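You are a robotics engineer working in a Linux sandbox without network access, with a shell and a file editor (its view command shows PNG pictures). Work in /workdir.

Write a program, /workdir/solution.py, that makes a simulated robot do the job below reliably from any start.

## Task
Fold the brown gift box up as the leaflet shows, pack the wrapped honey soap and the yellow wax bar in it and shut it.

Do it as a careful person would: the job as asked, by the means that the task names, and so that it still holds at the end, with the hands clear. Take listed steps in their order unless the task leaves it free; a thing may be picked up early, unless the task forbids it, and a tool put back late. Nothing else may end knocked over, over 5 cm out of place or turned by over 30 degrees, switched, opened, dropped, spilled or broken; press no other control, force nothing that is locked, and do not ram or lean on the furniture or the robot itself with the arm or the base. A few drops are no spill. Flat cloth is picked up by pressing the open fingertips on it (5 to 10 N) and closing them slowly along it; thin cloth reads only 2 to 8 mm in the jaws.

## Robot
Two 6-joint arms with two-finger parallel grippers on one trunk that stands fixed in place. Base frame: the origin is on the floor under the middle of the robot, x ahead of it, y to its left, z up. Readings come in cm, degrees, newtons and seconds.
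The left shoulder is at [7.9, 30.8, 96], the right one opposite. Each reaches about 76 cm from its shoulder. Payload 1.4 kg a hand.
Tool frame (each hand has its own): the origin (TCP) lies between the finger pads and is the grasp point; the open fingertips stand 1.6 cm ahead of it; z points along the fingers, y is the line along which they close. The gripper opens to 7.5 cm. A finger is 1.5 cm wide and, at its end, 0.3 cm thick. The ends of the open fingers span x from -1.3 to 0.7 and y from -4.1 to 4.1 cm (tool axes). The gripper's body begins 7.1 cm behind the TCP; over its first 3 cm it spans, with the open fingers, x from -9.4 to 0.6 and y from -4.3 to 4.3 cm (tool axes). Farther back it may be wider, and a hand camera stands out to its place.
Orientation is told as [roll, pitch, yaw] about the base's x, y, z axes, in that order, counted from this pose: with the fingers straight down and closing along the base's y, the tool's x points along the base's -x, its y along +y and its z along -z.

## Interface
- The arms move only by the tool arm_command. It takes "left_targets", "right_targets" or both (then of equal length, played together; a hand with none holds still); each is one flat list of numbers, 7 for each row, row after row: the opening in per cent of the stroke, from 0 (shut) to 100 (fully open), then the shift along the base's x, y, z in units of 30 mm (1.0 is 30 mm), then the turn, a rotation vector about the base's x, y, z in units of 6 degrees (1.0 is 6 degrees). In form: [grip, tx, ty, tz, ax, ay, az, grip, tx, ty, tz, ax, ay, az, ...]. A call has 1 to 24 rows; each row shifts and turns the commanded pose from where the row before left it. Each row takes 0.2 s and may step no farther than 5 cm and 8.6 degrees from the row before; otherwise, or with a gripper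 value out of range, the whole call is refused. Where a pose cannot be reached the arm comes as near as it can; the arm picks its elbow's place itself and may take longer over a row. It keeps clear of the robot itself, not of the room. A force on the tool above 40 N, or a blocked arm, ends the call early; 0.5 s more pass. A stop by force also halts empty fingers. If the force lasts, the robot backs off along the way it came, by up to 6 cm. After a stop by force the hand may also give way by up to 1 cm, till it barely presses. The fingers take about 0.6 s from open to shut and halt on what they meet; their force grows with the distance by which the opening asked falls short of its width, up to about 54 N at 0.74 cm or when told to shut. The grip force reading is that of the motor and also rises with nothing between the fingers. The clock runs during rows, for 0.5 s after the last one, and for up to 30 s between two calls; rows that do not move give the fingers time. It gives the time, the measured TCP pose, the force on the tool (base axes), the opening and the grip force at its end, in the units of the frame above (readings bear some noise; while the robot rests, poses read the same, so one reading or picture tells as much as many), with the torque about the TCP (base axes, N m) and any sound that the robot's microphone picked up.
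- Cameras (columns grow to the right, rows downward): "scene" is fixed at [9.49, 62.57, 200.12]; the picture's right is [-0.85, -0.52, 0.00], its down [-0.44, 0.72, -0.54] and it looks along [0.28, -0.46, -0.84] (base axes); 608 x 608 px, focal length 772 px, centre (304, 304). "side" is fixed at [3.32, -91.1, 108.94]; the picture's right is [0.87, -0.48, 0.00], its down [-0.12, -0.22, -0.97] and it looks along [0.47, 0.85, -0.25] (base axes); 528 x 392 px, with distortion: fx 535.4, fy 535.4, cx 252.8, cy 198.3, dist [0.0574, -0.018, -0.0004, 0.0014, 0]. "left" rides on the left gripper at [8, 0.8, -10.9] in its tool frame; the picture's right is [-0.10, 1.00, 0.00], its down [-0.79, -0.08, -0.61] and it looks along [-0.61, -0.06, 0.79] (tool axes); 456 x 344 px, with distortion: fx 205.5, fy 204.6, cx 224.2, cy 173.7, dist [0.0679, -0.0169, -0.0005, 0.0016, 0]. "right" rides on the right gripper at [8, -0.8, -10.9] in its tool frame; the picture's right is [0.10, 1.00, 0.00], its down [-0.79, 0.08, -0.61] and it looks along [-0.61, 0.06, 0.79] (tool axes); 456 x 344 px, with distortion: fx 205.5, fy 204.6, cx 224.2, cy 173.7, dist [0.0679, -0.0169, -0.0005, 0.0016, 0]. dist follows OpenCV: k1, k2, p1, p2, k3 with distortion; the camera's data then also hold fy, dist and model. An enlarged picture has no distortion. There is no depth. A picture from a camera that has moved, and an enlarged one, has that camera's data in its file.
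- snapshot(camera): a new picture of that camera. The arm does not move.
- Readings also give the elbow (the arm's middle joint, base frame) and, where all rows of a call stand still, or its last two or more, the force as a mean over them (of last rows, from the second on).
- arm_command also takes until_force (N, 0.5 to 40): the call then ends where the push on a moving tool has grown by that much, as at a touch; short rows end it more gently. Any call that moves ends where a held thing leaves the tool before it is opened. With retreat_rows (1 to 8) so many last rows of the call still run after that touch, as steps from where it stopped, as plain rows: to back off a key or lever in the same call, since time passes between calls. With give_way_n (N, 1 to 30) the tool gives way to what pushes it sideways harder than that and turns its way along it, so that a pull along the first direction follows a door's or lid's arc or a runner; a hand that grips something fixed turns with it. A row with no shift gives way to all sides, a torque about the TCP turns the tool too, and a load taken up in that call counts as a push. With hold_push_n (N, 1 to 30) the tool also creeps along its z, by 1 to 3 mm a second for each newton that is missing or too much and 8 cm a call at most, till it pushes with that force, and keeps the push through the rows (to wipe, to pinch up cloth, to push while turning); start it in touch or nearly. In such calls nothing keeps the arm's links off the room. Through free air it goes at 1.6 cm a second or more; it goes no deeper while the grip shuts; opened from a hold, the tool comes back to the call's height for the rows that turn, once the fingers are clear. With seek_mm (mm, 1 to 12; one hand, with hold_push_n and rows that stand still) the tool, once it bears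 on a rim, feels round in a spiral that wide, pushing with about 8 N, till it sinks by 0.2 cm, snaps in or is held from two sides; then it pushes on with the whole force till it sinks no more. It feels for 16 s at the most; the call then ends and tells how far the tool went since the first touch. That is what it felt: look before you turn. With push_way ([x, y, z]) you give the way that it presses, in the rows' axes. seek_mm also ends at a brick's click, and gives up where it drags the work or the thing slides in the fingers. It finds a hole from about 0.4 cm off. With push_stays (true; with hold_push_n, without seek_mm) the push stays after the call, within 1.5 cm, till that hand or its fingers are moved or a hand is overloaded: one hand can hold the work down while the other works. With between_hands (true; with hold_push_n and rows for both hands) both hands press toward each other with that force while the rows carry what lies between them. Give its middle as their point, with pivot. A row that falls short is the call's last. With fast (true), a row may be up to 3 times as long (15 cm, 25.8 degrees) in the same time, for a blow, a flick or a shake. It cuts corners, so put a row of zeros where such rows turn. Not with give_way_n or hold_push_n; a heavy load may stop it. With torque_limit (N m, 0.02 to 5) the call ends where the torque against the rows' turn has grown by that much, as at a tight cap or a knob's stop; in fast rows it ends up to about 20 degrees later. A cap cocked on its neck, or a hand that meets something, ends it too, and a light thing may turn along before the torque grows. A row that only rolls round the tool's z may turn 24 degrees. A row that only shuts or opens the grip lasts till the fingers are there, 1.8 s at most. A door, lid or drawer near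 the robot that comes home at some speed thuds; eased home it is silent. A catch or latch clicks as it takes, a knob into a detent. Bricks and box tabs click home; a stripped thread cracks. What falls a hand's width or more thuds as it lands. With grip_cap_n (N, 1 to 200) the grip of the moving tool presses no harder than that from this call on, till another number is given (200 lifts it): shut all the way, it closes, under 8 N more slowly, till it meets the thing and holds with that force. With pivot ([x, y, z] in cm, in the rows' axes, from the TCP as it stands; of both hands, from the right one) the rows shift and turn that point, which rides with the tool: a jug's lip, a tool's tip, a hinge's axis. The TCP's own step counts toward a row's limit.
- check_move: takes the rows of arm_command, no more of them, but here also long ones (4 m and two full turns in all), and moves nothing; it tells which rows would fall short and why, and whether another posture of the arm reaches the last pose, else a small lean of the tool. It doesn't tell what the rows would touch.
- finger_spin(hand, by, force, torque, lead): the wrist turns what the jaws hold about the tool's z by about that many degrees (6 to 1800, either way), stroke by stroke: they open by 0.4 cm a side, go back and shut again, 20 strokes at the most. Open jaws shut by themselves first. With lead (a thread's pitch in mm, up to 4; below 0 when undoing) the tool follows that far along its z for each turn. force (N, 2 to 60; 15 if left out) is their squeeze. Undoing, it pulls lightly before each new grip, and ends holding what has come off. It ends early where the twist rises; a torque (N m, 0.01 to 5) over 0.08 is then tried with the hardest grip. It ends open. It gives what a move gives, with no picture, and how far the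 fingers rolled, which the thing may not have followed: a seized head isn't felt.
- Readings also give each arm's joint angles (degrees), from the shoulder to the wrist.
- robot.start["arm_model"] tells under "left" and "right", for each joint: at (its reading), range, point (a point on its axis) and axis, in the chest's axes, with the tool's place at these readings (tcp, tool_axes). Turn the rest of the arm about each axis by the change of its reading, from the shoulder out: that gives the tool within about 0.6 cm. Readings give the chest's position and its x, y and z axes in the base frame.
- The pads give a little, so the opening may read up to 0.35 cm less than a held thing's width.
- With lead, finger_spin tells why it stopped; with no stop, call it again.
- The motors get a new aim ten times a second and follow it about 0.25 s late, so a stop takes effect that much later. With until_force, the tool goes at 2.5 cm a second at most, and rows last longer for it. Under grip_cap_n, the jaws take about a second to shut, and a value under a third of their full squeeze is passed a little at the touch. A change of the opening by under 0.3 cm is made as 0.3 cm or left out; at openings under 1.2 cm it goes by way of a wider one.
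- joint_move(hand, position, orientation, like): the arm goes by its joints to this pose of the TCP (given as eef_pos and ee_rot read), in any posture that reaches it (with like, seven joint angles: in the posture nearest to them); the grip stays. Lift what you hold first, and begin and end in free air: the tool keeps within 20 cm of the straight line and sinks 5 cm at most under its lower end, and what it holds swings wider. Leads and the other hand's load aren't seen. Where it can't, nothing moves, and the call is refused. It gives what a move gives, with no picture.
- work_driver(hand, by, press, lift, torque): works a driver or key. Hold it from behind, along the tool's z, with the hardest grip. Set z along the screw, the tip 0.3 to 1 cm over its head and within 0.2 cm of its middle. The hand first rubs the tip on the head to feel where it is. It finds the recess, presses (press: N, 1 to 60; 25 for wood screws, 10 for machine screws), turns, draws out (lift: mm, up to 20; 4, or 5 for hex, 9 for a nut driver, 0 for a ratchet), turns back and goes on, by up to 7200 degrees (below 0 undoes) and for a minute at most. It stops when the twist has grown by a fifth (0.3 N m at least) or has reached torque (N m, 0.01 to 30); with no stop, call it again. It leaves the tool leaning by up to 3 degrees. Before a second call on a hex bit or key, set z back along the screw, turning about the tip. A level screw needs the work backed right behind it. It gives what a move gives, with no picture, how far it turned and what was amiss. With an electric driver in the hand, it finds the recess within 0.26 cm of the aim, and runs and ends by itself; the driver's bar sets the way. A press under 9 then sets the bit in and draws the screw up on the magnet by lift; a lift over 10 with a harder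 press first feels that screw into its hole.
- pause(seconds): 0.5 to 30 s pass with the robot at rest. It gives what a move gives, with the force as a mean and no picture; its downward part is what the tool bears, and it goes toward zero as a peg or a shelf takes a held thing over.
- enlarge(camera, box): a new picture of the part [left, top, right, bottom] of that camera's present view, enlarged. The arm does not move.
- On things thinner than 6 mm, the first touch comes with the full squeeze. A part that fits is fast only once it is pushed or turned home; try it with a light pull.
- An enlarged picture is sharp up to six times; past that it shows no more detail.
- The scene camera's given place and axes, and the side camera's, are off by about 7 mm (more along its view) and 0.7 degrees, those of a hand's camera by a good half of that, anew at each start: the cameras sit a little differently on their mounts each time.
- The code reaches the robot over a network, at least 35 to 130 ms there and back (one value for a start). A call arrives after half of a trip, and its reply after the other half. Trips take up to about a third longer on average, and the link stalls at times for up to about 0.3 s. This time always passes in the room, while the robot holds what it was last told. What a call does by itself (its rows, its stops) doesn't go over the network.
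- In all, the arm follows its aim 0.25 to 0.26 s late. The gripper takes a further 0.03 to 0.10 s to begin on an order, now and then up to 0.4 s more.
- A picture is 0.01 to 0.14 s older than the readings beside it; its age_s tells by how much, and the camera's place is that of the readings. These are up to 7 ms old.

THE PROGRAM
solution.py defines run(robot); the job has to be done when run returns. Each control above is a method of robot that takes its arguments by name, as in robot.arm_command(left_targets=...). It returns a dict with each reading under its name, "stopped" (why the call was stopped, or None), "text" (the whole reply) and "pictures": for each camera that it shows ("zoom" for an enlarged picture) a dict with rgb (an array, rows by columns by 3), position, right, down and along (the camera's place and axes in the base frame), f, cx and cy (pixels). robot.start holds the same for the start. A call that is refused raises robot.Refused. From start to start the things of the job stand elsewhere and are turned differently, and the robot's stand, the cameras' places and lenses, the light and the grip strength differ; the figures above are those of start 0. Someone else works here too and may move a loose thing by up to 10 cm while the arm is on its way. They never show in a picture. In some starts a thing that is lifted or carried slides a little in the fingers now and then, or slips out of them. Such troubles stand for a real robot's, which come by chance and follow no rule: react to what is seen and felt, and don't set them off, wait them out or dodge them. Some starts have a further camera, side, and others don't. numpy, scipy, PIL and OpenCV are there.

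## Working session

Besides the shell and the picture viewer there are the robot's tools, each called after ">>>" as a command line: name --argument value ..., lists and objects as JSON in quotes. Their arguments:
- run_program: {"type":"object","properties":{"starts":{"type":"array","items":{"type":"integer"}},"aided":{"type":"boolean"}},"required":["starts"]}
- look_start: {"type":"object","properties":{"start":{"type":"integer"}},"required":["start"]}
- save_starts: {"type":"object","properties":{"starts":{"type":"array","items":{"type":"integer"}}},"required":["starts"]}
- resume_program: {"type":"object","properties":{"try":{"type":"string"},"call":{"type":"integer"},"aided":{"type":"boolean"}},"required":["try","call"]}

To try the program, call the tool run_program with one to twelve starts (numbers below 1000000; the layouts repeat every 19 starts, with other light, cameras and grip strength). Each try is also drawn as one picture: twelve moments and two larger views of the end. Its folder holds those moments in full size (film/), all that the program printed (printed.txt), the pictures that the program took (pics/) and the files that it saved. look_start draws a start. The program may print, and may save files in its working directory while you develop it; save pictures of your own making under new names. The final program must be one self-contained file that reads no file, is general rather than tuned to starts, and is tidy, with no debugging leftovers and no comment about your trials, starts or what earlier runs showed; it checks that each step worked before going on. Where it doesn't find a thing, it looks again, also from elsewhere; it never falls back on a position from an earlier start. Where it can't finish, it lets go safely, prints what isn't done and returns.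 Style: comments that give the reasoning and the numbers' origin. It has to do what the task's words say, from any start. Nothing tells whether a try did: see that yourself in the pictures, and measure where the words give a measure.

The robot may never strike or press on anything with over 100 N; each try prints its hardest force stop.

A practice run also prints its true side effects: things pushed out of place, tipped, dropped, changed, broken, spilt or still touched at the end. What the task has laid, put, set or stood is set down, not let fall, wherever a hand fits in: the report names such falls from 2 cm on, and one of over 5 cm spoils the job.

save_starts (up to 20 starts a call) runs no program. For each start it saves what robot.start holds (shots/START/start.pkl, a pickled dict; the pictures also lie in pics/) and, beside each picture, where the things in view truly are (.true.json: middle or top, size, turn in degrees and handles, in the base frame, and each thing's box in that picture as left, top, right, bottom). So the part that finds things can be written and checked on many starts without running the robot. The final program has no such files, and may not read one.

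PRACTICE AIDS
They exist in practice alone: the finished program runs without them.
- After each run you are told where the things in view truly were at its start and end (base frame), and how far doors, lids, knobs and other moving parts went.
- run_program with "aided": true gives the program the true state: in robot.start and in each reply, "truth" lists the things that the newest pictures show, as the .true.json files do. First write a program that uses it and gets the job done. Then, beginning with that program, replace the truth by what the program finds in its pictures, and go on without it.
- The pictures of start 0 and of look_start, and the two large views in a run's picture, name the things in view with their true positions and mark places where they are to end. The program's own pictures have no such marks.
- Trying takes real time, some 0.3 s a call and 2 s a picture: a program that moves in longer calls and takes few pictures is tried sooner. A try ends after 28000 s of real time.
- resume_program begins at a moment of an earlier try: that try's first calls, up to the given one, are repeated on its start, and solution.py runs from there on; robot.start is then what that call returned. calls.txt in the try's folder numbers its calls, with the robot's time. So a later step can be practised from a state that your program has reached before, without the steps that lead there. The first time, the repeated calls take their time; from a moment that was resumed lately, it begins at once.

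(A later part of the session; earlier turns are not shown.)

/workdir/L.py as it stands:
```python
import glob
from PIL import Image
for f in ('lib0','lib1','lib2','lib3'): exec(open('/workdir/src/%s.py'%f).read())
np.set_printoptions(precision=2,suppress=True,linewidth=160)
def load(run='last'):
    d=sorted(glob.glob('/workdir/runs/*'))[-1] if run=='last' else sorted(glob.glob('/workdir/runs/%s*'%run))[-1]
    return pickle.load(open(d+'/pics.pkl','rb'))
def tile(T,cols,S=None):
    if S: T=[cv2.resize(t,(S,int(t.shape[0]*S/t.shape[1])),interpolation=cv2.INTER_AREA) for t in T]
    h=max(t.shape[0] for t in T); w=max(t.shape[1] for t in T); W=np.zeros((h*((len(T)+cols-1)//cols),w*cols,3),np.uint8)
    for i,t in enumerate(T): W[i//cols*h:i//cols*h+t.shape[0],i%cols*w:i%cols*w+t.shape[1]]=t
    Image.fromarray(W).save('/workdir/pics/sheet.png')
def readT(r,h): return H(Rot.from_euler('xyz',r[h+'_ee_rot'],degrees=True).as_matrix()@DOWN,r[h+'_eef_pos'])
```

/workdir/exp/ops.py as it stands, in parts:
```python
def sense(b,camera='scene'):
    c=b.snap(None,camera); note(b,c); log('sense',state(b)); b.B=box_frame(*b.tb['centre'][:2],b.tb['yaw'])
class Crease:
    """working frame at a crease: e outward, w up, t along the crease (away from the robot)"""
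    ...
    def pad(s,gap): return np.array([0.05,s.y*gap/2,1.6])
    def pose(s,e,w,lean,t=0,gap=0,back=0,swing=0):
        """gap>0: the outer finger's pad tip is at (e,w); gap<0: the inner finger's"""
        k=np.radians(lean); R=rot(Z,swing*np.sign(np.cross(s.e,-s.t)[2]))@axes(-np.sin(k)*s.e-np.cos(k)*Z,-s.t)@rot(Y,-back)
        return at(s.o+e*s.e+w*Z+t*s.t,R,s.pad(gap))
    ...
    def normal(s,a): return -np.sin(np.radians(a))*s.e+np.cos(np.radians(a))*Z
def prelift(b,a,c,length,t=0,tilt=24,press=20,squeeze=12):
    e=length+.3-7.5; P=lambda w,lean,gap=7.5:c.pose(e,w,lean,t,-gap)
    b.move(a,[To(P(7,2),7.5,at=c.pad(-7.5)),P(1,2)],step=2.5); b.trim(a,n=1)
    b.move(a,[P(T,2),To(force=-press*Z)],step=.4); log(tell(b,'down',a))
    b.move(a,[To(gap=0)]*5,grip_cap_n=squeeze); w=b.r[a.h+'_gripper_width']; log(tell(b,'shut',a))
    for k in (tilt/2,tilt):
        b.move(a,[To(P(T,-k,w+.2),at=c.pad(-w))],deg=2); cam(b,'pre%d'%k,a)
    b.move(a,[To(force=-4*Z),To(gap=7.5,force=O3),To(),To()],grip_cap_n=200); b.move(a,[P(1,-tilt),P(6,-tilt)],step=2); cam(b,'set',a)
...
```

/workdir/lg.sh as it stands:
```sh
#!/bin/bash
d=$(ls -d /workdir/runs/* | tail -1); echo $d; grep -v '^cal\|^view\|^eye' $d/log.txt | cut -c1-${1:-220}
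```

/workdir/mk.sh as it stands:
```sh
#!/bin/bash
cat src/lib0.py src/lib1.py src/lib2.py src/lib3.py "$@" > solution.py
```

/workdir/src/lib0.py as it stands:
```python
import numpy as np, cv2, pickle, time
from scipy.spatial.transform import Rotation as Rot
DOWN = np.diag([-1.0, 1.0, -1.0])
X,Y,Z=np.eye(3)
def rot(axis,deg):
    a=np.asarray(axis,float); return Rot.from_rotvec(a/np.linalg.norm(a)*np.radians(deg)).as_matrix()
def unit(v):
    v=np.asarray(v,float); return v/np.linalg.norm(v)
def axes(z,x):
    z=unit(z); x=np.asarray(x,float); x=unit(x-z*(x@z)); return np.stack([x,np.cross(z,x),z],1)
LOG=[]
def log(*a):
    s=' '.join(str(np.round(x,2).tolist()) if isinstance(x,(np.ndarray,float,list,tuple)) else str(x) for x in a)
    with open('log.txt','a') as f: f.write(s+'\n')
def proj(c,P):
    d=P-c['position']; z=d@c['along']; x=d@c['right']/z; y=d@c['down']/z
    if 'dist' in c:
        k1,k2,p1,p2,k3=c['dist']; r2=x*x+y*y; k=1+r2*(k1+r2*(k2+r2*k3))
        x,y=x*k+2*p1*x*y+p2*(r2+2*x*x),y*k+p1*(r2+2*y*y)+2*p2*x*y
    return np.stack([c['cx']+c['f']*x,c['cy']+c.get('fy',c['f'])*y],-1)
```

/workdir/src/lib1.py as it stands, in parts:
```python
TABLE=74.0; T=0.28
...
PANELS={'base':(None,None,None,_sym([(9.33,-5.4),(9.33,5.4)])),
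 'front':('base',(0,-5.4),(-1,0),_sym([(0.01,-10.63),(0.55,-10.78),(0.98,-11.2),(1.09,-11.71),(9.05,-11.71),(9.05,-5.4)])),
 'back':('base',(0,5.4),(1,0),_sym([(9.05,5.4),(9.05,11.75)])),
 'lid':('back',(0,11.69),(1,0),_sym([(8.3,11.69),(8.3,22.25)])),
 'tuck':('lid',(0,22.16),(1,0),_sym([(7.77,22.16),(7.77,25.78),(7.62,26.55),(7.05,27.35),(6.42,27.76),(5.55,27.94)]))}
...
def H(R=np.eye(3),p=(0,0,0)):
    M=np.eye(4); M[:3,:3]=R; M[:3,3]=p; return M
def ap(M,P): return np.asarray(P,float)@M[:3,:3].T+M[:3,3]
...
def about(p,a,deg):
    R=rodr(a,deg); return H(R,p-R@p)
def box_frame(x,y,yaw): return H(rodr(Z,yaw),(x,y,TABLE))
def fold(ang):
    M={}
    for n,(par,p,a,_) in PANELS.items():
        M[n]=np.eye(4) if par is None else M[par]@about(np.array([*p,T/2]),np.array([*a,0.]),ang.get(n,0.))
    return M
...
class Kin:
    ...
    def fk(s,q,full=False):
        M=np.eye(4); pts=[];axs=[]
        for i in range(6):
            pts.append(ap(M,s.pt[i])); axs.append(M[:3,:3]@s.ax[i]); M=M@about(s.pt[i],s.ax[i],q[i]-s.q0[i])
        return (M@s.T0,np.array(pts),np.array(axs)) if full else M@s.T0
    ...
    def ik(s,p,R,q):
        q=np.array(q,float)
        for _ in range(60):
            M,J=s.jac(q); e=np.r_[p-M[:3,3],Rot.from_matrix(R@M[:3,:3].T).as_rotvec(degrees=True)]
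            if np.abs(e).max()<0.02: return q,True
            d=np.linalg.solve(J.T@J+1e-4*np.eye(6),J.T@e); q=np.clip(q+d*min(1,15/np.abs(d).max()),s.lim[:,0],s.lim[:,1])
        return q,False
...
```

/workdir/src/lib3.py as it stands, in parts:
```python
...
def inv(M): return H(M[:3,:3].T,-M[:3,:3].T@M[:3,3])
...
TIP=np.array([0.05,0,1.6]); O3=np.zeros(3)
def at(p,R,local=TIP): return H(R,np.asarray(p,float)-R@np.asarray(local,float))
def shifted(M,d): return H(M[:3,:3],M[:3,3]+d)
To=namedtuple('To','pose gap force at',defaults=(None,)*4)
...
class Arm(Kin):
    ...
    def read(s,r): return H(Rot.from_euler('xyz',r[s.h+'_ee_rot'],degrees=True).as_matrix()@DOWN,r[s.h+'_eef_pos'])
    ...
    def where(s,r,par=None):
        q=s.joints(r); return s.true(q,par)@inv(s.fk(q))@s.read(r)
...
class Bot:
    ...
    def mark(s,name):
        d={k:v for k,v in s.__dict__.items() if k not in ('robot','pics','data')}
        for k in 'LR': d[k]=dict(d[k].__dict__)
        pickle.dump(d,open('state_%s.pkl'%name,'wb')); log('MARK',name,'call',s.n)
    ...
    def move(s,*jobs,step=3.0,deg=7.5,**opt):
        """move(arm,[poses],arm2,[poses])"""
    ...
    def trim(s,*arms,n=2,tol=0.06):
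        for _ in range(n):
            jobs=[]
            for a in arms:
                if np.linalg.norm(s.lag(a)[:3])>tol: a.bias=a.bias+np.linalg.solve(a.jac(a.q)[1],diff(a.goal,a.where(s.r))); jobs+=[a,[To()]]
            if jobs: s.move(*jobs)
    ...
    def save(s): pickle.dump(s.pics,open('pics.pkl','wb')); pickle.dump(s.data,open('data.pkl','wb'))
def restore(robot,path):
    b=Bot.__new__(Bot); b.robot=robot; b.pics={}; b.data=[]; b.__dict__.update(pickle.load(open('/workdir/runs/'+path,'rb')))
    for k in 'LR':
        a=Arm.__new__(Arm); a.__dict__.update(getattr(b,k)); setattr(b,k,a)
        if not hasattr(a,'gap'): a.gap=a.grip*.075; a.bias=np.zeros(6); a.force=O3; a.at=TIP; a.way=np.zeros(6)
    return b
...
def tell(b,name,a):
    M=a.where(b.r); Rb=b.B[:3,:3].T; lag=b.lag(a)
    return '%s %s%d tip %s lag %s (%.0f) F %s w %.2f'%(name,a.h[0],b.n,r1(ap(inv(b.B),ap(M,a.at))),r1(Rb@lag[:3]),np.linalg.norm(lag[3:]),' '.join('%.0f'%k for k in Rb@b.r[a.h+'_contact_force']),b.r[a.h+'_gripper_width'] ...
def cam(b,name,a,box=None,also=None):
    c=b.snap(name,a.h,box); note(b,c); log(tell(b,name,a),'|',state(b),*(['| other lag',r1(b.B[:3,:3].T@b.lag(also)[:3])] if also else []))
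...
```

```bash
cd /workdir && cat > G.py <<'EOF'
from L import *
exec(open('/workdir/exp/ops.py').read())
def log(*a): pass
S=pickle.load(open('/workdir/shots/15/start.pkl','rb')); AL=Arm(S,'left'); AR=Arm(S,'right')
def reach(a,M):
    for q0 in ([-35*a.side,30,80,40,90,-35*a.side],[-10*a.side,20,60,20,50,-10*a.side],[-50*a.side,50,120,60,90,0]):
        q,ok=a.ik(M[:3,3],M[:3,:3],q0)
        if ok: return q,min((q-a.lim[:,0]).min(),(a.lim[:,1]-q).min())
    return q,-1
def grip_pts(gap):
    P=[];N=[]
    for s in np.r_[0:3:.3,3:7.3:.6]:
        wd=np.interp(s,[0,1,3,5,6,6.8,7.3],[1.25,2.05,3.7,5.6,7.1,10,10]); th=np.interp(s,[0,2.7,7.2],[.3,.65,2.1])
        for x in np.linspace(.7-wd,.7,max(3,int(wd/.6))):
            for sg in (-1,1):
                for y in (0,th): P.append((x,sg*(gap/2+y),1.6-s)); N.append('tip' if s<1 else 'finger')
    for x in np.linspace(-9.4,.6,11):
        for y in np.linspace(-4.3,4.3,9):
            for z in (-7.1,-10.1): P.append((x,y,z)); N.append('body')
    for z in np.arange(-10,-24,-1.5):
        for t in np.arange(0,6.28,.5): P.append((-4.4+3.1*np.cos(t),3.1*np.sin(t),z)); N.append('wrist')
    for x in np.arange(0,6,1.):
        for y in (-1,1): P.append((x,y,-12.5)); N.append('stick')
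    for x in (6,8,10):
        for y in (-2.5,0,2.5):
            for z in (-9.5,-13): P.append((x,y,z)); N.append('cam')
    return np.array(P),np.array(N)
def pdist(P,n):
    poly=np.array(PANELS[n][3],np.float32); d=np.array([-cv2.pointPolygonTest(poly,(float(x),float(y)),True) for x,y in P[:,:2]]); h=np.abs(P[:,2]-T/2)-T/2
    return np.where((d>0)|(h>0),np.hypot(np.maximum(d,0),np.maximum(h,0)),np.maximum(d,h))
def clear(M,gap,B,ang,lim=1.0,skip=()):
    P,N=grip_pts(gap); P=ap(M,P); F=fold(ang); out=[]
    for n in PANELS:
        if n in skip: continue
        Q=ap(inv(B@F[n]),P); near=np.abs(Q[:,2])<lim+.3
        if near.any():
            d=pdist(Q[near],n)
            for part in set(N[near]):
                m=d[N[near]==part].min()
                if m<lim: out.append('%s/%s %.1f'%(n,part,m))
    k=N!='tip'; z=P[k,2].min()-TABLE
    if z<.5: out.append('table/%s %.1f'%(N[k][P[k,2].argmin()],z))
    low=P[P[:,2]<91]
    if len(low) and low[:,0].min()<19.5: out.append('robot x=%.1f'%low[:,0].min())
    return out
def apart(M1,g1,M2,g2):
    from scipy.spatial import cKDTree
    return cKDTree(ap(M1,grip_pts(g1)[0])).query(ap(M2,grip_pts(g2)[0]))[0].min()
EOF
cat > a5.py <<'EOF'
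from G import *
for cx,yaw in ((30,0),(36,0),(30,20),(36,20),(36,-14)):
    B=box_frame(cx,0,yaw); k=Crease(B,(0,5.4),(0,1)); print(cx,yaw)
    for lean in (45,60,70,80):
        print(lean,[int(reach(AL,k.pose(e,w,lean))[1]) for e,w in ((22,0),(20,8),(15,13),(8,15),(5,5),(2,0),(-5,0),(-10,0))])
print('vertical / far lean')
for cx in (30,34,38):
    B=box_frame(cx,0,0); k=Crease(B,(0,0),(0,1))
    for lean in (0,-15,-30,-45): print(cx,lean,[int(reach(AL,k.pose(e,3,lean))[1]) for e in (15,10,5,0,-5,-10)])
M,pts,axs=AL.fk(reach(AL,at((33,0,74),DOWN))[0],True); print(pts)
EOF
python3 a5.py
```

```text
30 0
45 [46, 40, 39, 43, 41, 41, 46, 52]
60 [36, 29, 30, 28, 28, 30, 36, 41]
70 [22, 17, 22, 18, 18, 20, 28, 25]
80 [4, 2, 7, 8, 8, 11, 3, 1]
36 0
45 [45, 36, 36, 43, 44, 45, 48, 51]
60 [31, 25, 29, 28, 28, 29, 34, 38]
70 [15, 12, 21, 18, 18, 19, 25, 31]
80 [-1, -1, 1, 8, 8, 10, 19, 16]
30 20
45 [19, 19, 21, 24, 16, 20, 31, 41]
60 [29, 23, 18, 13, 10, 11, 16, 22]
70 [30, 26, 18, 7, 1, -1, -1, 1]
80 [27, 22, 9, 1, -1, -1, -1, -1]
36 20
45 [29, 29, 32, 36, 30, 34, 45, 55]
60 [30, 28, 28, 26, 24, 29, 31, 35]
70 [22, 20, 18, 20, 21, 8, 10, 15]
80 [17, 13, 8, 15, -1, -1, -1, -1]
36 -14
45 [20, 14, 14, 23, 43, 43, 44, 45]
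60 [-1, -1, 2, 17, 28, 28, 28, 31]
70 [-1, -1, -1, 7, 19, 18, 18, 21]
80 [-1, -1, -1, -1, 10, 9, 9, 13]
vertical / far lean
30 0 [54, 51, 47, 42, 36, 27]
30 -15 [43, 37, 31, 23, 12, -1]
30 -30 [29, 21, 12, -1, -1, -1]
30 -45 [13, 2, -1, -1, -1, -1]
34 0 [50, 47, 43, 37, 30, 19]
34 -15 [39, 33, 26, 17, 1, -1]
34 -30 [25, 17, 6, -1, -1, -1]
34 -45 [9, -1, -1, -1, -1, -1]
38 0 [45, 42, 37, 31, 22, -1]
38 -15 [34, 28, 20, 9, -1, -1]
38 -30 [21, 11, -1, -1, -1, -1]
38 -45 [3, -1, -1, -1, -1, -1]
[[  6.    30.    91.91]
 [  7.45  28.62  96.  ]
 [ 22.01  14.72 113.09]
 [ 37.45  -0.    99.63]
 [ 40.3   -2.72  92.23]
 [ 37.45   0.    88.7 ]]
```

```bash
cd /workdir && python3 - <<'EOF'
s=open('exp/ops.py').read(); s=s[:s.index('def prelift')]
s+='''
def yaw_of(B): return np.degrees(np.arctan2(B[1,0],B[0,0]))
def drag(b,a,goal,spot=(0,0),press=10,turn0=None):
    d=(yaw_of(goal)-yaw_of(b.B)+180)%360-180; y0=-d/2-20*a.side if turn0 is None else turn0
    p0=ap(b.B,[*spot,T]); p1=ap(goal,[*spot,T]); M0=at(p0,rot(Z,y0)@DOWN); M1=at(p1,rot(Z,y0+d)@DOWN)
    b.move(a,[To(shifted(M0,8*Z),7.5,at=TIP),shifted(M0,Z)]); b.move(a,[M0,To(force=-press*Z)],step=.4)
    b.move(a,[M1],step=1.5,deg=5); log(tell(b,'drag',a)); b.trim(a,n=2); log(tell(b,'trim',a))
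    a.goal=H(a.where(b.r)[:3,:3],[*a.where(b.r)[:2,3],a.goal[2,3]]); a.bias=np.zeros(6)
    b.move(a,[To(),To(force=O3),shifted(a.goal,Z),shifted(a.goal,8*Z)])
def park(b,a): b.move(a,[at((30,a.side*30,90),DOWN)])
def prelift(b,a,c,length,t=0,tilt=22,press=18,squeeze=9,deg=6,lean=2):
    e=length+.3-7.5; P=lambda w,lean,gap=7.5:c.pose(e,w,lean,t,-gap)
    b.move(a,[To(P(7,lean),7.5,at=c.pad(-7.5)),P(1,lean)],step=2.5); b.trim(a,n=1)
    b.move(a,[P(T,lean),To(force=-press*Z)],step=.4); log(tell(b,'down',a))
    b.move(a,[To(gap=0)]*3,grip_cap_n=squeeze); w=b.r[a.h+'_gripper_width']; log(tell(b,'shut',a))
    b.move(a,[To(P(T,-tilt,w+.2),at=c.pad(-w))],deg=deg); cam(b,'pre',a)
    b.move(a,[To(gap=7.5,force=-6*Z),To(force=O3),To()],grip_cap_n=200); b.move(a,[P(1,-tilt),P(6,-tilt)],step=2); cam(b,'set',a)
def hold(b,a,P,press=18):
    b.move(a,[To(P(8),0,at=TIP),P(1.2)],step=2.5); b.move(a,[P(T+.1),To(force=-press*Z)],step=.4)
'''
open('exp/ops.py','w').write(s)
EOF
cat > exp/e17.py <<'EOF'
def run(robot):
    b=restore(robot,'027_start15/state_cal.pkl'); K,F=b.L,b.R
    try:
        drag(b,K,box_frame(34,0,3)); park(b,K); sense(b); log(b.B[:3,3],yaw_of(b.B)); b.mark('A')
        prelift(b,F,Crease(b.B,(0,-5.4),(0,-1)),6.3,2.6,tilt=28,lean=4); park(b,F); sense(b)
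        prelift(b,K,Crease(b.B,(0,22.16),(0,1)),5.78,0,tilt=28); park(b,K); sense(b)
        b.mark('pre')
    finally: b.save()
EOF
./mk.sh exp/ops.py exp/e17.py
```

```text
(no output)
```

>>> resume_program --try "027_start15" --call 39 --aided true

```text
start 15: the program ran to its end; ended at 106 s after 30 calls; force stops 0; side effects: none; picture: runs/031_start15/film.png
truly, at the start (base frame, cm): brown gift box middle [33.4, -0.6, 74.1], turned -14.0 degrees; wrapped honey soap middle [45.7, 46.3, 75.0], turned 114.0 degrees; brown gift box inside top [33.5, -0.2, 74.3], turned -14.0 degrees; yellow wax bar middle [31.9, -22.1, 74.8], turned -24.0 degrees; brown gift box front wall middle [31.4, -8.9, 74.1], turned to 0.0 degrees (shut 90.0, open 0.0); brown gift box right front ear middle [42.5, -11.4, 74.1], turned to -0.0 degrees (shut 90.0, open 0.0); brown gift box left front ear middle [20.3, -6.1, 74.1], turned to -0.0 degrees (shut 90.0, open 0.0); brown gift box tuck flap middle [39.2, 23.7, 74.1], turned to -0.0 degrees (shut 90.0, open 0.0); brown gift box left lid wing middle [27.1, 18.3, 74.1], turned to 0.0 degrees (shut 90.0, open 0.0); brown gift box lid middle [37.3, 15.9, 74.1], turned to -0.0 degrees (shut 90.0, open 0.0); brown gift box right outer wall middle [45.5, -3.5, 74.1], turned to -0.0 degrees (shut 90.0, open 0.0); brown gift box left outer wall middle [21.2, 2.3, 74.1], turned to -0.0 degrees (shut 90.0, open 0.0); brown gift box back wall middle [35.4, 7.7, 74.1], turned to -0.0 degrees (shut 90.0, open 0.0); brown gift box left back ear middle [24.3, 10.2, 74.1], turned to 0.0 degrees (shut 90.0, open 0.0); brown gift box right wall top middle [48.9, -4.3, 74.1], turned to 0.0 degrees (shut 90.0, open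 0.0); brown gift box right lid wing middle [47.6, 13.4, 74.1], turned to 0.0 degrees (shut 90.0, open 0.0)
truly, at the end (base frame, cm): brown gift box middle [33.4, -0.1, 74.2], turned -13.0 degrees; wrapped honey soap middle [45.7, 46.3, 75.0], turned 114.0 degrees; brown gift box inside top [33.5, 0.2, 74.3], turned -13.0 degrees; yellow wax bar middle [31.9, -22.1, 74.8], turned -24.0 degrees; brown gift box tuck flap middle [39.2, 24.1, 74.4], turned to 5.7 degrees (shut 90.0, open 0.0); brown gift box left lid wing middle [27.1, 18.8, 74.2], turned to 0.1 degrees (shut 90.0, open 0.0); brown gift box lid middle [37.4, 16.3, 74.2], turned to 0.0 degrees (shut 90.0, open 0.0); brown gift box left back ear middle [24.3, 10.7, 74.2], turned to 0.0 degrees (shut 90.0, open 0.0); brown gift box front wall middle [31.4, -8.4, 74.2], turned to 0.3 degrees (shut 90.0, open 0.0); brown gift box back wall middle [35.4, 8.2, 74.2], turned to -0.0 degrees (shut 90.0, open 0.0); brown gift box right front ear middle [42.5, -11.0, 74.2], turned to 0.1 degrees (shut 90.0, open 0.0); brown gift box right lid wing middle [47.6, 13.9, 74.2], turned to 0.1 degrees (shut 90.0, open 0.0); brown gift box left front ear middle [20.4, -5.7, 74.2], turned to 0.0 degrees (shut 90.0, open 0.0); brown gift box left outer wall middle [21.3, 2.8, 74.2], turned to 0.0 degrees (shut 90.0, open 0.0); brown gift box left wall top middle [17.9, 3.6, 74.2], turned to -0.0 degrees (shut 90.0, open 0.0); brown gift box right back ear middle [46.4, 5.4, 74.2], turned to 0.1 degrees (shut 90.0, open 0.0)
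truly, parts that move: brown gift box front wall turns from 90 (shut) to 0 (open) degrees: 0 at the start, 0 to 0.3 on the way, 0.3 at the end; brown gift box right front ear turns from 90 (shut) to 0 (open) degrees: -0 at the start, -0 to 0.1 on the way, 0.1 at the end; brown gift box left front ear turns from 90 (shut) to 0 (open) degrees: -0 at the start, -0 to -0 on the way, 0 at the end; brown gift box tuck flap turns from 90 (shut) to 0 (open) degrees: -0 at the start, -0 to 5.7 on the way, 5.7 at the end; brown gift box left lid wing turns from 90 (shut) to 0 (open) degrees: 0 at the start, 0 to 0.1 on the way, 0.1 at the end; brown gift box lid turns from 90 (shut) to 0 (open) degrees: -0 at the start, -0 to -0 on the way, 0 at the end; brown gift box right outer wall turns from 90 (shut) to 0 (open) degrees: -0 at the start, -0 to 0.1 on the way, 0 at the end; brown gift box left outer wall turns from 90 (shut) to 0 (open) degrees: -0 at the start, -0 to 0.2 on the way, 0 at the end
```

```bash
cd /workdir && ./lg.sh
```

```text
/workdir/runs/031_start15
drag l42 tip 0.5 0.3 0.3 lag -0.1 0.4 0.0 (1) F 2 -3 9 w 7.49
trim l44 tip 0.6 0.4 0.3 lag -0.2 0.3 -0.1 (1) F 3 -5 7 w 7.46
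sense  | box 0.0 0.0 1.0
[33.4, -0.6, 74.0] -13.0
MARK A call 47
down r50 tip 2.5 -5.0 -0.2 lag 0.1 0.5 0.5 (2) F 1 5 18 w 7.46
shut r51 tip 2.5 -5.0 -0.2 lag 0.1 0.5 0.5 (2) F -0 2 18 w 6.50
pre r53 tip 2.7 -4.6 -0.8 lag -0.1 -0.0 1.1 (1) F -4 -6 16 w 4.26 |  | box -0.0 -0.3 -1.0
set r56 tip 2.8 -5.2 6.0 lag -0.2 0.3 0.2 (1) F 0 0 -2 w 7.49 |  | box -0.1 0.1 0.0
sense  | box -0.1 0.1 0.0
down l61 tip -0.0 21.0 0.1 lag 0.0 -0.3 0.1 (1) F 2 -0 16 w 7.49
shut l62 tip -0.0 20.9 0.1 lag 0.0 -0.1 0.2 (1) F -0 -1 18 w 6.96
pre l64 tip 0.0 20.1 -0.2 lag -0.0 0.7 0.5 (2) F -1 0 17 w 5.02 | tuck=6 | box 0.0 0.3 0.0
set l67 tip -0.1 21.1 6.1 lag 0.1 -0.1 -0.0 (1) F -4 2 0 w 7.46 |  | box 0.0 0.4 0.0
sense  | box 0.0 0.4 0.0
MARK pre call 69
```

View /workdir/runs/031_start15/film.png

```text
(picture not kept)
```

```bash
cd /workdir && cat > exp/e18.py <<'EOF'
def run(robot):
    b=restore(robot,'027_start15/state_cal.pkl'); K,F=b.L,b.R
    try:
        k=Crease(b.B,(0,5.4),(0,1)); c=Crease(b.B,(0,-5.4),(0,-1))
        # finger on bare table
        P=lambda w,e=14:c.pose(e,w,0,12)
        hold(b,F,lambda w:P(w-T),20)
        for e in (22,14,22):
            b.move(F,[P(.1,e)],step=1); log(tell(b,'table',F))
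        b.move(F,[To(force=O3)]); F.goal=F.where(b.r); b.move(F,[To(),shifted(F.goal,6*Z)])
        hold(b,K,lambda w:k.pose(1,w,35,0),22)
        for lean,press,push in ((0,18,7),(10,18,7),(20,18,10),(35,18,12),(0,8,4)):
            g=4; P=lambda e,w,l:c.pose(e,w,l,3.5,g)
            if lean<8: g=0.8
            b.move(F,[To(P(7,4,lean),g,at=c.pad(g)),P(7,1,lean)]); b.move(F,[P(7,.1,lean),To(force=-3*Z)],step=.4)
            b.move(F,[P(6.2,.1,lean),To(force=-3*Z-push*c.e),To(force=-press*Z-push*c.e)],step=.4); log(tell(b,'touch',F))
            b.move(F,[P(6.2,.2,45)],deg=5); cam(b,'roll%d'%lean,F,also=K)
            b.move(F,[To(force=-2*Z-push*c.e),To(P(5,.3,50),force=-2*Z)],step=.5); cam(b,'in%d'%lean,F,also=K)
            b.move(F,[To(P(8,.5,45),force=O3),P(8,4,45)],step=1); sense(b,'right'); c=Crease(b.B,(0,-5.4),(0,-1))
            if b.ang['front']>1.5: break
    finally: b.save()
EOF
./mk.sh exp/ops.py exp/e18.py
```

```text
(no output)
```

>>> resume_program --try "027_start15" --call 39 --aided true

```text
start 15: the program ran to its end; ended at 135 s after 54 calls; force stops 0; side effects: gate box back is still touched; picture: runs/032_start15/film.png
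truly, at the start (base frame, cm): brown gift box middle [33.4, -0.6, 74.1], turned -14.0 degrees; wrapped honey soap middle [45.7, 46.3, 75.0], turned 114.0 degrees; brown gift box inside top [33.5, -0.2, 74.3], turned -14.0 degrees; yellow wax bar middle [31.9, -22.1, 74.8], turned -24.0 degrees; brown gift box front wall middle [31.4, -8.9, 74.1], turned to 0.0 degrees (shut 90.0, open 0.0); brown gift box right front ear middle [42.5, -11.4, 74.1], turned to -0.0 degrees (shut 90.0, open 0.0); brown gift box left front ear middle [20.3, -6.1, 74.1], turned to -0.0 degrees (shut 90.0, open 0.0); brown gift box tuck flap middle [39.2, 23.7, 74.1], turned to -0.0 degrees (shut 90.0, open 0.0); brown gift box left lid wing middle [27.1, 18.3, 74.1], turned to 0.0 degrees (shut 90.0, open 0.0); brown gift box lid middle [37.3, 15.9, 74.1], turned to -0.0 degrees (shut 90.0, open 0.0); brown gift box right outer wall middle [45.5, -3.5, 74.1], turned to -0.0 degrees (shut 90.0, open 0.0); brown gift box left outer wall middle [21.2, 2.3, 74.1], turned to -0.0 degrees (shut 90.0, open 0.0); brown gift box back wall middle [35.4, 7.7, 74.1], turned to -0.0 degrees (shut 90.0, open 0.0); brown gift box left back ear middle [24.3, 10.2, 74.1], turned to 0.0 degrees (shut 90.0, open 0.0); brown gift box right wall top middle [48.9, -4.3, 74.1], turned to 0.0 degrees (shut 90.0, open 0.0); brown gift box right lid wing middle [47.6, 13.4, 74.1], turned to 0.0 degrees (shut 90.0, open 0.0)
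truly, at the end (base frame, cm): brown gift box middle [33.4, -0.6, 74.2], turned -13.0 degrees; wrapped honey soap middle [45.7, 46.3, 75.0], turned 114.0 degrees; brown gift box inside top [33.5, -0.2, 74.3], turned -13.0 degrees; yellow wax bar middle [29.1, -26.6, 74.8], turned -19.0 degrees; brown gift box back wall middle [35.4, 7.8, 74.1], turned to 0.0 degrees (shut 90.0, open 0.0); brown gift box front wall middle [31.4, -8.9, 74.2], turned to -0.1 degrees (shut 90.0, open 0.0); brown gift box lid middle [37.3, 15.9, 74.1], turned to 0.0 degrees (shut 90.0, open 0.0); brown gift box right front ear middle [42.5, -11.4, 74.2], turned to 0.0 degrees (shut 90.0, open 0.0); brown gift box right back ear middle [46.4, 5.0, 74.2], turned to 0.1 degrees (shut 90.0, open 0.0); brown gift box left back ear middle [24.3, 10.2, 74.2], turned to 0.0 degrees (shut 90.0, open 0.0); brown gift box right lid wing middle [47.5, 13.5, 74.2], turned to 0.0 degrees (shut 90.0, open 0.0); brown gift box left lid wing middle [27.1, 18.4, 74.2], turned to 0.0 degrees (shut 90.0, open 0.0); brown gift box right outer wall middle [45.5, -3.5, 74.2], turned to 0.0 degrees (shut 90.0, open 0.0); brown gift box left outer wall middle [21.2, 2.3, 74.2], turned to 0.0 degrees (shut 90.0, open 0.0); brown gift box left front ear middle [20.4, -6.1, 74.2], turned to 0.0 degrees (shut 90.0, open 0.0); brown gift box tuck flap middle [39.2, 23.7, 74.2], turned to -0.0 degrees (shut 90.0, open 0.0)
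truly, parts that move: brown gift box front wall turns from 90 (shut) to 0 (open) degrees: 0 at the start, -0.2 to 0 on the way, -0.1 at the end; brown gift box right front ear turns from 90 (shut) to 0 (open) degrees: -0 at the start, -0 to -0 on the way, 0 at the end; brown gift box left front ear turns from 90 (shut) to 0 (open) degrees: -0 at the start, -0 to -0 on the way, 0 at the end; brown gift box tuck flap turns from 90 (shut) to 0 (open) degrees: -0 at the start, -0 to -0 on the way, -0 at the end; brown gift box left lid wing turns from 90 (shut) to 0 (open) degrees: 0 at the start, 0 to 0 on the way, 0 at the end; brown gift box lid turns from 90 (shut) to 0 (open) degrees: -0 at the start, -0 to -0 on the way, 0 at the end; brown gift box right outer wall turns from 90 (shut) to 0 (open) degrees: -0 at the start, -0 to -0 on the way, 0 at the end; brown gift box left outer wall turns from 90 (shut) to 0 (open) degrees: -0 at the start, -0 to -0 on the way, 0 at the end
```

```bash
cd /workdir && ./lg.sh
```

```text
/workdir/runs/032_start15
table r42 tip 12.0 -22.2 -0.5 lag -0.0 -5.2 0.6 (11) F 1 9 12 w 0.00
table r43 tip 11.9 -21.4 -0.6 lag 0.1 2.0 0.7 (4) F -2 -5 17 w 0.00
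table r44 tip 12.1 -22.6 -0.5 lag -0.1 -4.8 0.6 (10) F 0 10 10 w 0.00
touch r51 tip 3.0 -12.3 -0.4 lag 0.5 0.7 0.5 (2) F 0 -7 16 w 0.73
roll0 r53 tip 2.8 -12.8 -0.4 lag 0.7 1.2 0.6 (4) F 1 -9 20 w 0.76 |  | box 0.0 0.0 0.0 | other lag 0.1 -0.2 0.4
in0 r55 tip 3.3 -10.6 0.2 lag 0.2 0.2 0.1 (1) F -3 0 6 w 0.79 |  | box 0.0 0.0 0.0 | other lag 0.2 -0.2 0.4
sense  | box 0.0 0.0 0.0
touch r60 tip 3.3 -11.3 -0.3 lag 0.2 -0.3 0.4 (1) F 1 -4 15 w 3.99
roll10 r62 tip 3.3 -11.7 -0.4 lag 0.2 0.1 0.6 (2) F -0 -7 19 w 3.93 |  | box 0.0 0.0 1.0 | other lag 0.2 -0.2 0.4
in10 r64 tip 3.2 -11.5 -0.1 lag 0.3 1.1 0.4 (2) F -0 -7 8 w 3.99 |  | box 0.0 0.0 1.0 | other lag 0.2 -0.2 0.4
sense  | box 0.0 0.0 1.0
touch r69 tip 3.4 -11.3 -0.3 lag 0.1 -0.3 0.4 (0) F -0 -8 18 w 3.99
roll20 r71 tip 3.3 -11.6 -0.3 lag 0.2 0.0 0.5 (1) F 2 -4 13 w 3.93 |  | box 0.0 0.0 0.0 | other lag 0.2 -0.2 0.4
in20 r73 tip 3.3 -11.5 -0.1 lag 0.2 1.1 0.4 (3) F 2 -6 8 w 3.99 |  | box 0.0 0.0 0.0 | other lag 0.2 -0.2 0.4
sense  | box 0.0 0.0 0.0
touch r78 tip 3.3 -11.4 -0.1 lag 0.2 -0.2 0.2 (1) F -0 -9 17 w 3.96
roll35 r80 tip 3.2 -11.5 -0.1 lag 0.3 -0.1 0.3 (1) F 1 -7 16 w 3.93 |  | box 0.0 0.0 0.0 | other lag 0.2 -0.2 0.4
in35 r82 tip 3.3 -11.4 0.1 lag 0.2 1.0 0.2 (2) F 2 -4 5 w 3.99 |  | box 0.0 0.0 0.0 | other lag 0.2 -0.2 0.4
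sense  | box 0.0 0.0 0.0
touch r87 tip 4.3 -9.5 -0.0 lag -0.8 -2.1 0.1 (5) F -0 -2 6 w 0.76
roll0 r89 tip 3.9 -11.0 0.1 lag -0.4 -0.6 0.1 (2) F 1 1 6 w 0.73 |  | box 0.0 0.0 0.0 | other lag 0.2 -0.2 0.4
in0 r91 tip 3.3 -10.3 0.2 lag 0.2 -0.1 0.1 (1) F 1 -0 3 w 0.76 |  | box 0.0 0.0 0.0 | other lag 0.2 -0.2 0.4
sense  | box 0.0 0.0 0.0
```

```bash
cd /workdir
cat > exp/e19.py <<'EOF'
def run(robot):
    b=restore(robot,'027_start15/state_cal.pkl'); K,F=b.L,b.R
    try:
        for press in (5,15):
            p=ap(b.B,(0,4,0)); P=lambda w,dx=0:at(p+[dx,0,w],DOWN)
            hold(b,K,P,press)
            for dx in (4,0):
                b.move(K,[P(T+.1,dx)],step=1); cam(b,'drag%d'%press,K)
            b.move(K,[To(force=O3),P(3)]); sense(b,'left')
        # two hands
        goal=box_frame(34,0,3); jobs=[]; S={K:(0,10),F:(0,-8)}
        def P(a,B,w): return at(ap(B,(*S[a],w)),rot(X,-20*a.side)@DOWN)
        for a in S: hold(b,a,lambda w:P(a,b.B,w),6)
        b.move(K,[P(K,goal,T+.1)],F,[P(F,goal,T+.1)],step=.7); cam(b,'two',K,also=F); b.trim(K,F,n=1); cam(b,'two',K,also=F)
        for a in S: a.goal=a.where(b.r); a.bias=np.zeros(6)
        b.move(*[x for a in S for x in (a,[To(),To(force=O3),shifted(a.goal,Z),shifted(a.goal,8*Z)])]); sense(b,'left'); log(b.B[:3,3],yaw_of(b.B)); b.mark('A')
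    finally: b.save()
EOF
./mk.sh exp/ops.py exp/e19.py
```

```text
(no output)
```

>>> resume_program --try "027_start15" --call 39 --aided true

```text
start 15: the program ran to its end; ended at 85 s after 26 calls; force stops 0; side effects: none; picture: runs/033_start15/film.png
truly, at the start (base frame, cm): brown gift box middle [33.4, -0.6, 74.1], turned -14.0 degrees; wrapped honey soap middle [45.7, 46.3, 75.0], turned 114.0 degrees; brown gift box inside top [33.5, -0.2, 74.3], turned -14.0 degrees; yellow wax bar middle [31.9, -22.1, 74.8], turned -24.0 degrees; brown gift box front wall middle [31.4, -8.9, 74.1], turned to 0.0 degrees (shut 90.0, open 0.0); brown gift box right front ear middle [42.5, -11.4, 74.1], turned to -0.0 degrees (shut 90.0, open 0.0); brown gift box left front ear middle [20.3, -6.1, 74.1], turned to -0.0 degrees (shut 90.0, open 0.0); brown gift box tuck flap middle [39.2, 23.7, 74.1], turned to -0.0 degrees (shut 90.0, open 0.0); brown gift box left lid wing middle [27.1, 18.3, 74.1], turned to 0.0 degrees (shut 90.0, open 0.0); brown gift box lid middle [37.3, 15.9, 74.1], turned to -0.0 degrees (shut 90.0, open 0.0); brown gift box right outer wall middle [45.5, -3.5, 74.1], turned to -0.0 degrees (shut 90.0, open 0.0); brown gift box left outer wall middle [21.2, 2.3, 74.1], turned to -0.0 degrees (shut 90.0, open 0.0); brown gift box back wall middle [35.4, 7.7, 74.1], turned to -0.0 degrees (shut 90.0, open 0.0); brown gift box left back ear middle [24.3, 10.2, 74.1], turned to 0.0 degrees (shut 90.0, open 0.0); brown gift box right wall top middle [48.9, -4.3, 74.1], turned to 0.0 degrees (shut 90.0, open 0.0); brown gift box right lid wing middle [47.6, 13.4, 74.1], turned to 0.0 degrees (shut 90.0, open 0.0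)
truly, at the end (base frame, cm): brown gift box middle [34.1, -0.1, 74.2], turned -10.0 degrees; wrapped honey soap middle [45.7, 46.3, 75.0], turned 114.0 degrees; brown gift box inside top [34.2, 0.3, 74.3], turned -10.0 degrees; yellow wax bar middle [31.9, -22.1, 74.8], turned -24.0 degrees; brown gift box front wall middle [32.7, -8.5, 74.2], turned to 0.0 degrees (shut 90.0, open 0.0); brown gift box back wall middle [35.6, 8.3, 74.2], turned to -0.0 degrees (shut 90.0, open 0.0); brown gift box lid middle [37.0, 16.6, 74.2], turned to 0.0 degrees (shut 90.0, open 0.0); brown gift box left back ear middle [24.3, 10.1, 74.2], turned to 0.1 degrees (shut 90.0, open 0.0); brown gift box left lid wing middle [26.6, 18.4, 74.2], turned to 0.1 degrees (shut 90.0, open 0.0); brown gift box right front ear middle [43.9, -10.4, 74.2], turned to 0.1 degrees (shut 90.0, open 0.0); brown gift box left front ear middle [21.5, -6.5, 74.2], turned to 0.1 degrees (shut 90.0, open 0.0); brown gift box right back ear middle [46.8, 6.2, 74.2], turned to 0.1 degrees (shut 90.0, open 0.0); brown gift box right lid wing middle [47.4, 14.8, 74.2], turned to 0.1 degrees (shut 90.0, open 0.0); brown gift box tuck flap middle [38.4, 24.5, 74.2], turned to 0.0 degrees (shut 90.0, open 0.0); brown gift box right outer wall middle [46.4, -2.3, 74.2], turned to 0.0 degrees (shut 90.0, open 0.0); brown gift box left outer wall middle [21.8, 2.0, 74.2], turned to 0.0 degrees (shut 90.0, open 0.0)
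truly, parts that move: brown gift box front wall turns from 90 (shut) to 0 (open) degrees: 0 at the start, 0 to 0 on the way, 0 at the end; brown gift box right front ear turns from 90 (shut) to 0 (open) degrees: -0 at the start, -0 to 0.1 on the way, 0.1 at the end; brown gift box left front ear turns from 90 (shut) to 0 (open) degrees: -0 at the start, -0 to 0.1 on the way, 0.1 at the end; brown gift box tuck flap turns from 90 (shut) to 0 (open) degrees: -0 at the start, -0 to -0 on the way, 0 at the end; brown gift box left lid wing turns from 90 (shut) to 0 (open) degrees: 0 at the start, 0 to 0.1 on the way, 0.1 at the end; brown gift box lid turns from 90 (shut) to 0 (open) degrees: -0 at the start, -0 to -0 on the way, 0 at the end; brown gift box right outer wall turns from 90 (shut) to 0 (open) degrees: -0 at the start, -0 to 0.1 on the way, 0 at the end; brown gift box left outer wall turns from 90 (shut) to 0 (open) degrees: -0 at the start, -0 to -0 on the way, 0 at the end
```

```bash
cd /workdir && ./lg.sh
```

```text
/workdir/runs/033_start15
drag5 l43 tip 1.3 4.9 0.3 lag 2.6 0.1 0.1 (6) F -7 1 5 w 0.00 |  | box 0.8 0.3 1.0
drag5 l45 tip 0.9 4.4 0.3 lag -0.9 -0.4 0.1 (1) F 4 1 5 w 0.00 |  | box 0.7 0.3 1.0
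sense  | box 0.6 0.2 1.0
drag15 l51 tip 0.2 4.3 0.2 lag 3.7 0.6 0.2 (9) F -7 -2 16 w 0.00 |  | box 0.0 0.0 0.0
drag15 l53 tip -0.1 3.9 0.2 lag 0.1 0.1 0.2 (1) F 4 -2 16 w 0.00 |  | box 0.0 0.0 0.0
sense  | box 0.0 0.0 0.0
two l61 tip -0.7 10.1 0.4 lag -2.2 0.0 0.0 (4) F 6 -1 3 w 0.00 |  | box 0.0 0.0 0.0 | other lag 2.2 1.3 0.4
two l63 tip -2.5 10.4 0.3 lag -0.4 -0.3 0.0 (1) F -1 0 7 w 0.00 |  | box 0.0 0.3 3.0 | other lag 0.9 0.5 0.4
sense  | box 0.0 0.4 3.0
[34.1, -0.1, 74.0] -10.0
MARK A call 65
```

```bash
cd /workdir
python3 - <<'EOF'
import numpy as np,cv2
exec(open('/workdir/src/lib0.py').read()); exec(open('/workdir/src/lib1.py').read())
m=np.zeros((600,600),np.uint8)
for n in PANELS: cv2.fillPoly(m,[np.round(np.array(PANELS[n][3])*10+300).astype(np.int32)],1)
P=(np.argwhere(m)[:,::-1]-300)/10; c=P.mean(0); r=np.linalg.norm(P-c,axis=1); print(c,r.mean(),np.sqrt((r**2).mean()),len(P)/100)
s=open('/workdir/exp/ops.py').read(); a=s.index('def drag'); b=s.index('def park')
s=s[:a]+'''def natural(a,p,lean=0):
    """fingertip at p, fin along the arm, leaning back toward the shoulder"""
    d=np.array(p)-[6,30*a.side,0]; return at(p,rot(Z,np.degrees(np.arctan2(d[1],d[0]))*.6)@rot(Y,-lean)@DOWN)
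def reaches(a,poses,margin=4):
    q=np.array([-25*a.side,25,75,40,90,-25*a.side]); m=99
    for M in poses:
        q,ok=a.ik(M[:3,3],M[:3,:3],q); m=min(m,(q-a.lim[:,0]).min(),(a.lim[:,1]-q).min()) if ok else -1
        if m<margin: return 0
    return m
def slide(b,a,path,press,mu,w):
    """fingertip along path (poses at height 0), pressing"""
    up=lambda M,h:shifted(M,h*Z)
    b.move(a,[To(up(path[0],8),0,at=TIP),up(path[0],w+.9)]); b.move(a,[up(path[0],w),To(force=-press*Z)],step=.4)
    tips=[ap(M,TIP) for M in path]
    b.move(a,[To(up(M,w),force=press*(mu*unit(q-p)-Z)) for M,p,q in zip(path[1:],tips,tips[1:])],step=1.5); log(tell(b,'slid',a))
    M=a.where(b.r); b.move(a,[To(M,force=-press*Z),To(force=O3),up(M,1),up(M,8)])
def turn_blank(b,deg):
    c=np.array([0,5.7,0]); best=None
    for m in (1,-1):
        for p,n in (((19.5,-4.95),(0,1)),((19.5,4.95),(0,-1)),((7.77,24.3),(-1,0)),((13.63,18),(-1,0)),((14.02,-8),(-1,0))):
            p=np.array([m*p[0],p[1],0]); n=np.array([m*n[0],n[1],0.]); w=np.cross(p-c,n)[2]/13.6**2
            if w*deg<0: continue
            pivot=c+np.cross(Z,n)/w; k=int(abs(deg)/8)+1
            pts=[ap(b.B,p-2*n)]+[ap(b.B@about(pivot,Z,deg*i/k),p-.5*n) for i in range(k+1)]
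            for a in (b.L,b.R):
                path=[natural(a,q,10) for q in pts]
                if min(q[0] for q in pts)>25 and reaches(a,path) and (best is None or abs(w)>best[0]): best=abs(w),a,path
    slide(b,best[1],best[2],3,.8,0); return best[1]
def shift_blank(b,a,spot,d):
    p=ap(b.B,[*spot,0]); k=int(np.linalg.norm(d)/3)+1
    slide(b,a,[natural(a,p+np.array([*d,0])*i/k,10) for i in range(k+1)],6,.7,T)
'''+s[b:]
open('/workdir/exp/ops.py','w').write(s)
EOF
cat > exp/e20.py <<'EOF'
def run(robot):
    b=restore(robot,'027_start15/state_cal.pkl'); K,F=b.L,b.R
    try:
        for i in range(3):
            d=4-yaw_of(b.B)
            if abs(d)<3: break
            a=turn_blank(b,d); sense(b,a.h); park(b,a); sense(b); log(b.B[:3,3],yaw_of(b.B))
        for i in range(2):
            d=np.array([34,0])-b.B[:2,3]
            if np.linalg.norm(d)<.8: break
            shift_blank(b,K,(0,3),d); sense(b,'left'); log(b.B[:3,3],yaw_of(b.B))
        park(b,K); b.mark('A')
        prelift(b,F,Crease(b.B,(0,-5.4),(0,-1)),6.3,2.6,tilt=14,lean=1.5); park(b,F); sense(b)
        prelift(b,K,Crease(b.B,(0,22.16),(0,1)),5.78,0,tilt=14,lean=1.5); park(b,K); sense(b)
        b.mark('pre')
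    finally: b.save()
EOF
./mk.sh exp/ops.py exp/e20.py
```

```text
[-8.72065414e-05  5.59537028e+00] 13.382647739206348 14.359847186151418 1158.17
```

>>> resume_program --try "027_start15" --call 39 --aided true

```text
start 15: the program ran to its end; ended at 124 s after 42 calls; force stops 0; side effects: none; picture: runs/034_start15/film.png
truly, at the start (base frame, cm): brown gift box middle [33.4, -0.6, 74.1], turned -14.0 degrees; wrapped honey soap middle [45.7, 46.3, 75.0], turned 114.0 degrees; brown gift box inside top [33.5, -0.2, 74.3], turned -14.0 degrees; yellow wax bar middle [31.9, -22.1, 74.8], turned -24.0 degrees; brown gift box front wall middle [31.4, -8.9, 74.1], turned to 0.0 degrees (shut 90.0, open 0.0); brown gift box right front ear middle [42.5, -11.4, 74.1], turned to -0.0 degrees (shut 90.0, open 0.0); brown gift box left front ear middle [20.3, -6.1, 74.1], turned to -0.0 degrees (shut 90.0, open 0.0); brown gift box tuck flap middle [39.2, 23.7, 74.1], turned to -0.0 degrees (shut 90.0, open 0.0); brown gift box left lid wing middle [27.1, 18.3, 74.1], turned to 0.0 degrees (shut 90.0, open 0.0); brown gift box lid middle [37.3, 15.9, 74.1], turned to -0.0 degrees (shut 90.0, open 0.0); brown gift box right outer wall middle [45.5, -3.5, 74.1], turned to -0.0 degrees (shut 90.0, open 0.0); brown gift box left outer wall middle [21.2, 2.3, 74.1], turned to -0.0 degrees (shut 90.0, open 0.0); brown gift box back wall middle [35.4, 7.7, 74.1], turned to -0.0 degrees (shut 90.0, open 0.0); brown gift box left back ear middle [24.3, 10.2, 74.1], turned to 0.0 degrees (shut 90.0, open 0.0); brown gift box right wall top middle [48.9, -4.3, 74.1], turned to 0.0 degrees (shut 90.0, open 0.0); brown gift box right lid wing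 middle [47.6, 13.4, 74.1], turned to 0.0 degrees (shut 90.0, open 0.0)
truly, at the end (base frame, cm): brown gift box middle [33.4, -0.7, 74.2], turned 4.0 degrees; wrapped honey soap middle [45.7, 46.3, 75.0], turned 114.0 degrees; brown gift box inside top [33.4, -0.3, 74.3], turned 4.0 degrees; yellow wax bar middle [31.9, -22.1, 74.8], turned -24.0 degrees; brown gift box tuck flap middle [31.6, 24.2, 74.3], turned to 3.7 degrees (shut 90.0, open 0.0); brown gift box lid middle [32.2, 16.2, 74.2], turned to 0.0 degrees (shut 90.0, open 0.0); brown gift box left lid wing middle [21.7, 15.5, 74.2], turned to 0.1 degrees (shut 90.0, open 0.0); brown gift box right lid wing middle [42.7, 17.0, 74.2], turned to 0.1 degrees (shut 90.0, open 0.0); brown gift box front wall middle [34.1, -9.2, 74.2], turned to 0.2 degrees (shut 90.0, open 0.0); brown gift box left front ear middle [22.7, -9.9, 74.2], turned to 0.2 degrees (shut 90.0, open 0.0); brown gift box back wall middle [32.8, 7.9, 74.2], turned to -0.0 degrees (shut 90.0, open 0.0); brown gift box left back ear middle [21.5, 6.9, 74.2], turned to 0.2 degrees (shut 90.0, open 0.0); brown gift box right back ear middle [44.1, 8.6, 74.2], turned to 0.2 degrees (shut 90.0, open 0.0); brown gift box right front ear middle [45.4, -8.2, 74.2], turned to 0.1 degrees (shut 90.0, open 0.0); brown gift box left outer wall middle [21.0, -1.6, 74.2], turned to 0.0 degrees (shut 90.0, open 0.0); brown gift box left wall top middle [17.5, -1.8, 74.2], turned to -0.0 degrees (shut 90.0, open 0.0)
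truly, parts that move: brown gift box front wall turns from 90 (shut) to 0 (open) degrees: 0 at the start, 0 to 0.2 on the way, 0.2 at the end; brown gift box right front ear turns from 90 (shut) to 0 (open) degrees: -0 at the start, -0 to 0.1 on the way, 0.1 at the end; brown gift box left front ear turns from 90 (shut) to 0 (open) degrees: -0 at the start, -0 to 0.2 on the way, 0.2 at the end; brown gift box tuck flap turns from 90 (shut) to 0 (open) degrees: -0 at the start, -0 to 19.1 on the way, 3.7 at the end; brown gift box left lid wing turns from 90 (shut) to 0 (open) degrees: 0 at the start, 0 to 0.1 on the way, 0.1 at the end; brown gift box lid turns from 90 (shut) to 0 (open) degrees: -0 at the start, -0 to -0 on the way, 0 at the end; brown gift box right outer wall turns from 90 (shut) to 0 (open) degrees: -0 at the start, -0 to 0.1 on the way, 0 at the end; brown gift box left outer wall turns from 90 (shut) to 0 (open) degrees: -0 at the start, -0 to 0.2 on the way, 0 at the end
```

```bash
cd /workdir && ./lg.sh
```

```text
/workdir/runs/034_start15
slid l42 tip 0.8 25.4 0.2 lag -1.8 0.1 -0.2 (3) F 6 -1 2 w 0.00
sense  | box -1.5 -0.9 14.0
sense  | box 0.0 0.0 0.0
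[31.7, -1.1, 74.0] 0.0
slid r49 tip 19.7 -2.9 -0.2 lag 0.5 -0.5 0.2 (1) F -10 -8 4 w 0.00
sense  | box 0.3 0.9 4.0
sense  | box 0.0 0.0 0.0
[32.0, -0.2, 74.0] 4.0
slid l56 tip 2.8 3.3 0.4 lag -0.7 -0.2 -0.1 (1) F -6 3 6 w 0.00
sense  | box 1.3 -0.1 1.0
[33.3, -0.2, 74.0] 5.0
MARK A call 59
down r62 tip 2.4 -4.8 -0.3 lag 0.2 0.3 0.5 (1) F 2 1 18 w 7.49
shut r63 tip 2.4 -4.6 -0.3 lag 0.2 0.1 0.6 (0) F -0 -0 17 w 6.77
pre r65 tip 2.6 -4.1 -0.5 lag -0.0 -0.5 0.8 (1) F -5 -1 14 w 4.16 |  | box 0.2 -0.5 -1.0
set r68 tip 2.8 -5.4 6.1 lag -0.2 0.5 -0.0 (1) F 5 4 -2 w 7.49 |  | box 0.2 -0.5 -1.0
sense  | box 0.2 -0.5 -1.0
down l73 tip -0.0 20.9 0.1 lag 0.0 -0.1 0.2 (1) F 2 -1 20 w 7.46
shut l74 tip -0.0 20.9 0.1 lag 0.0 -0.2 0.2 (0) F 0 -0 18 w 6.90
pre l76 tip -0.0 21.0 0.1 lag 0.0 -0.2 0.2 (0) F -2 1 17 w 6.53 | tuck=19 | box -0.1 0.1 0.0
set l79 tip -0.0 21.3 5.9 lag 0.0 -0.2 0.2 (1) F -1 2 -2 w 7.49 | tuck=4 | box -0.1 0.0 0.0
sense  | box -0.1 0.0 0.0
MARK pre call 81
```

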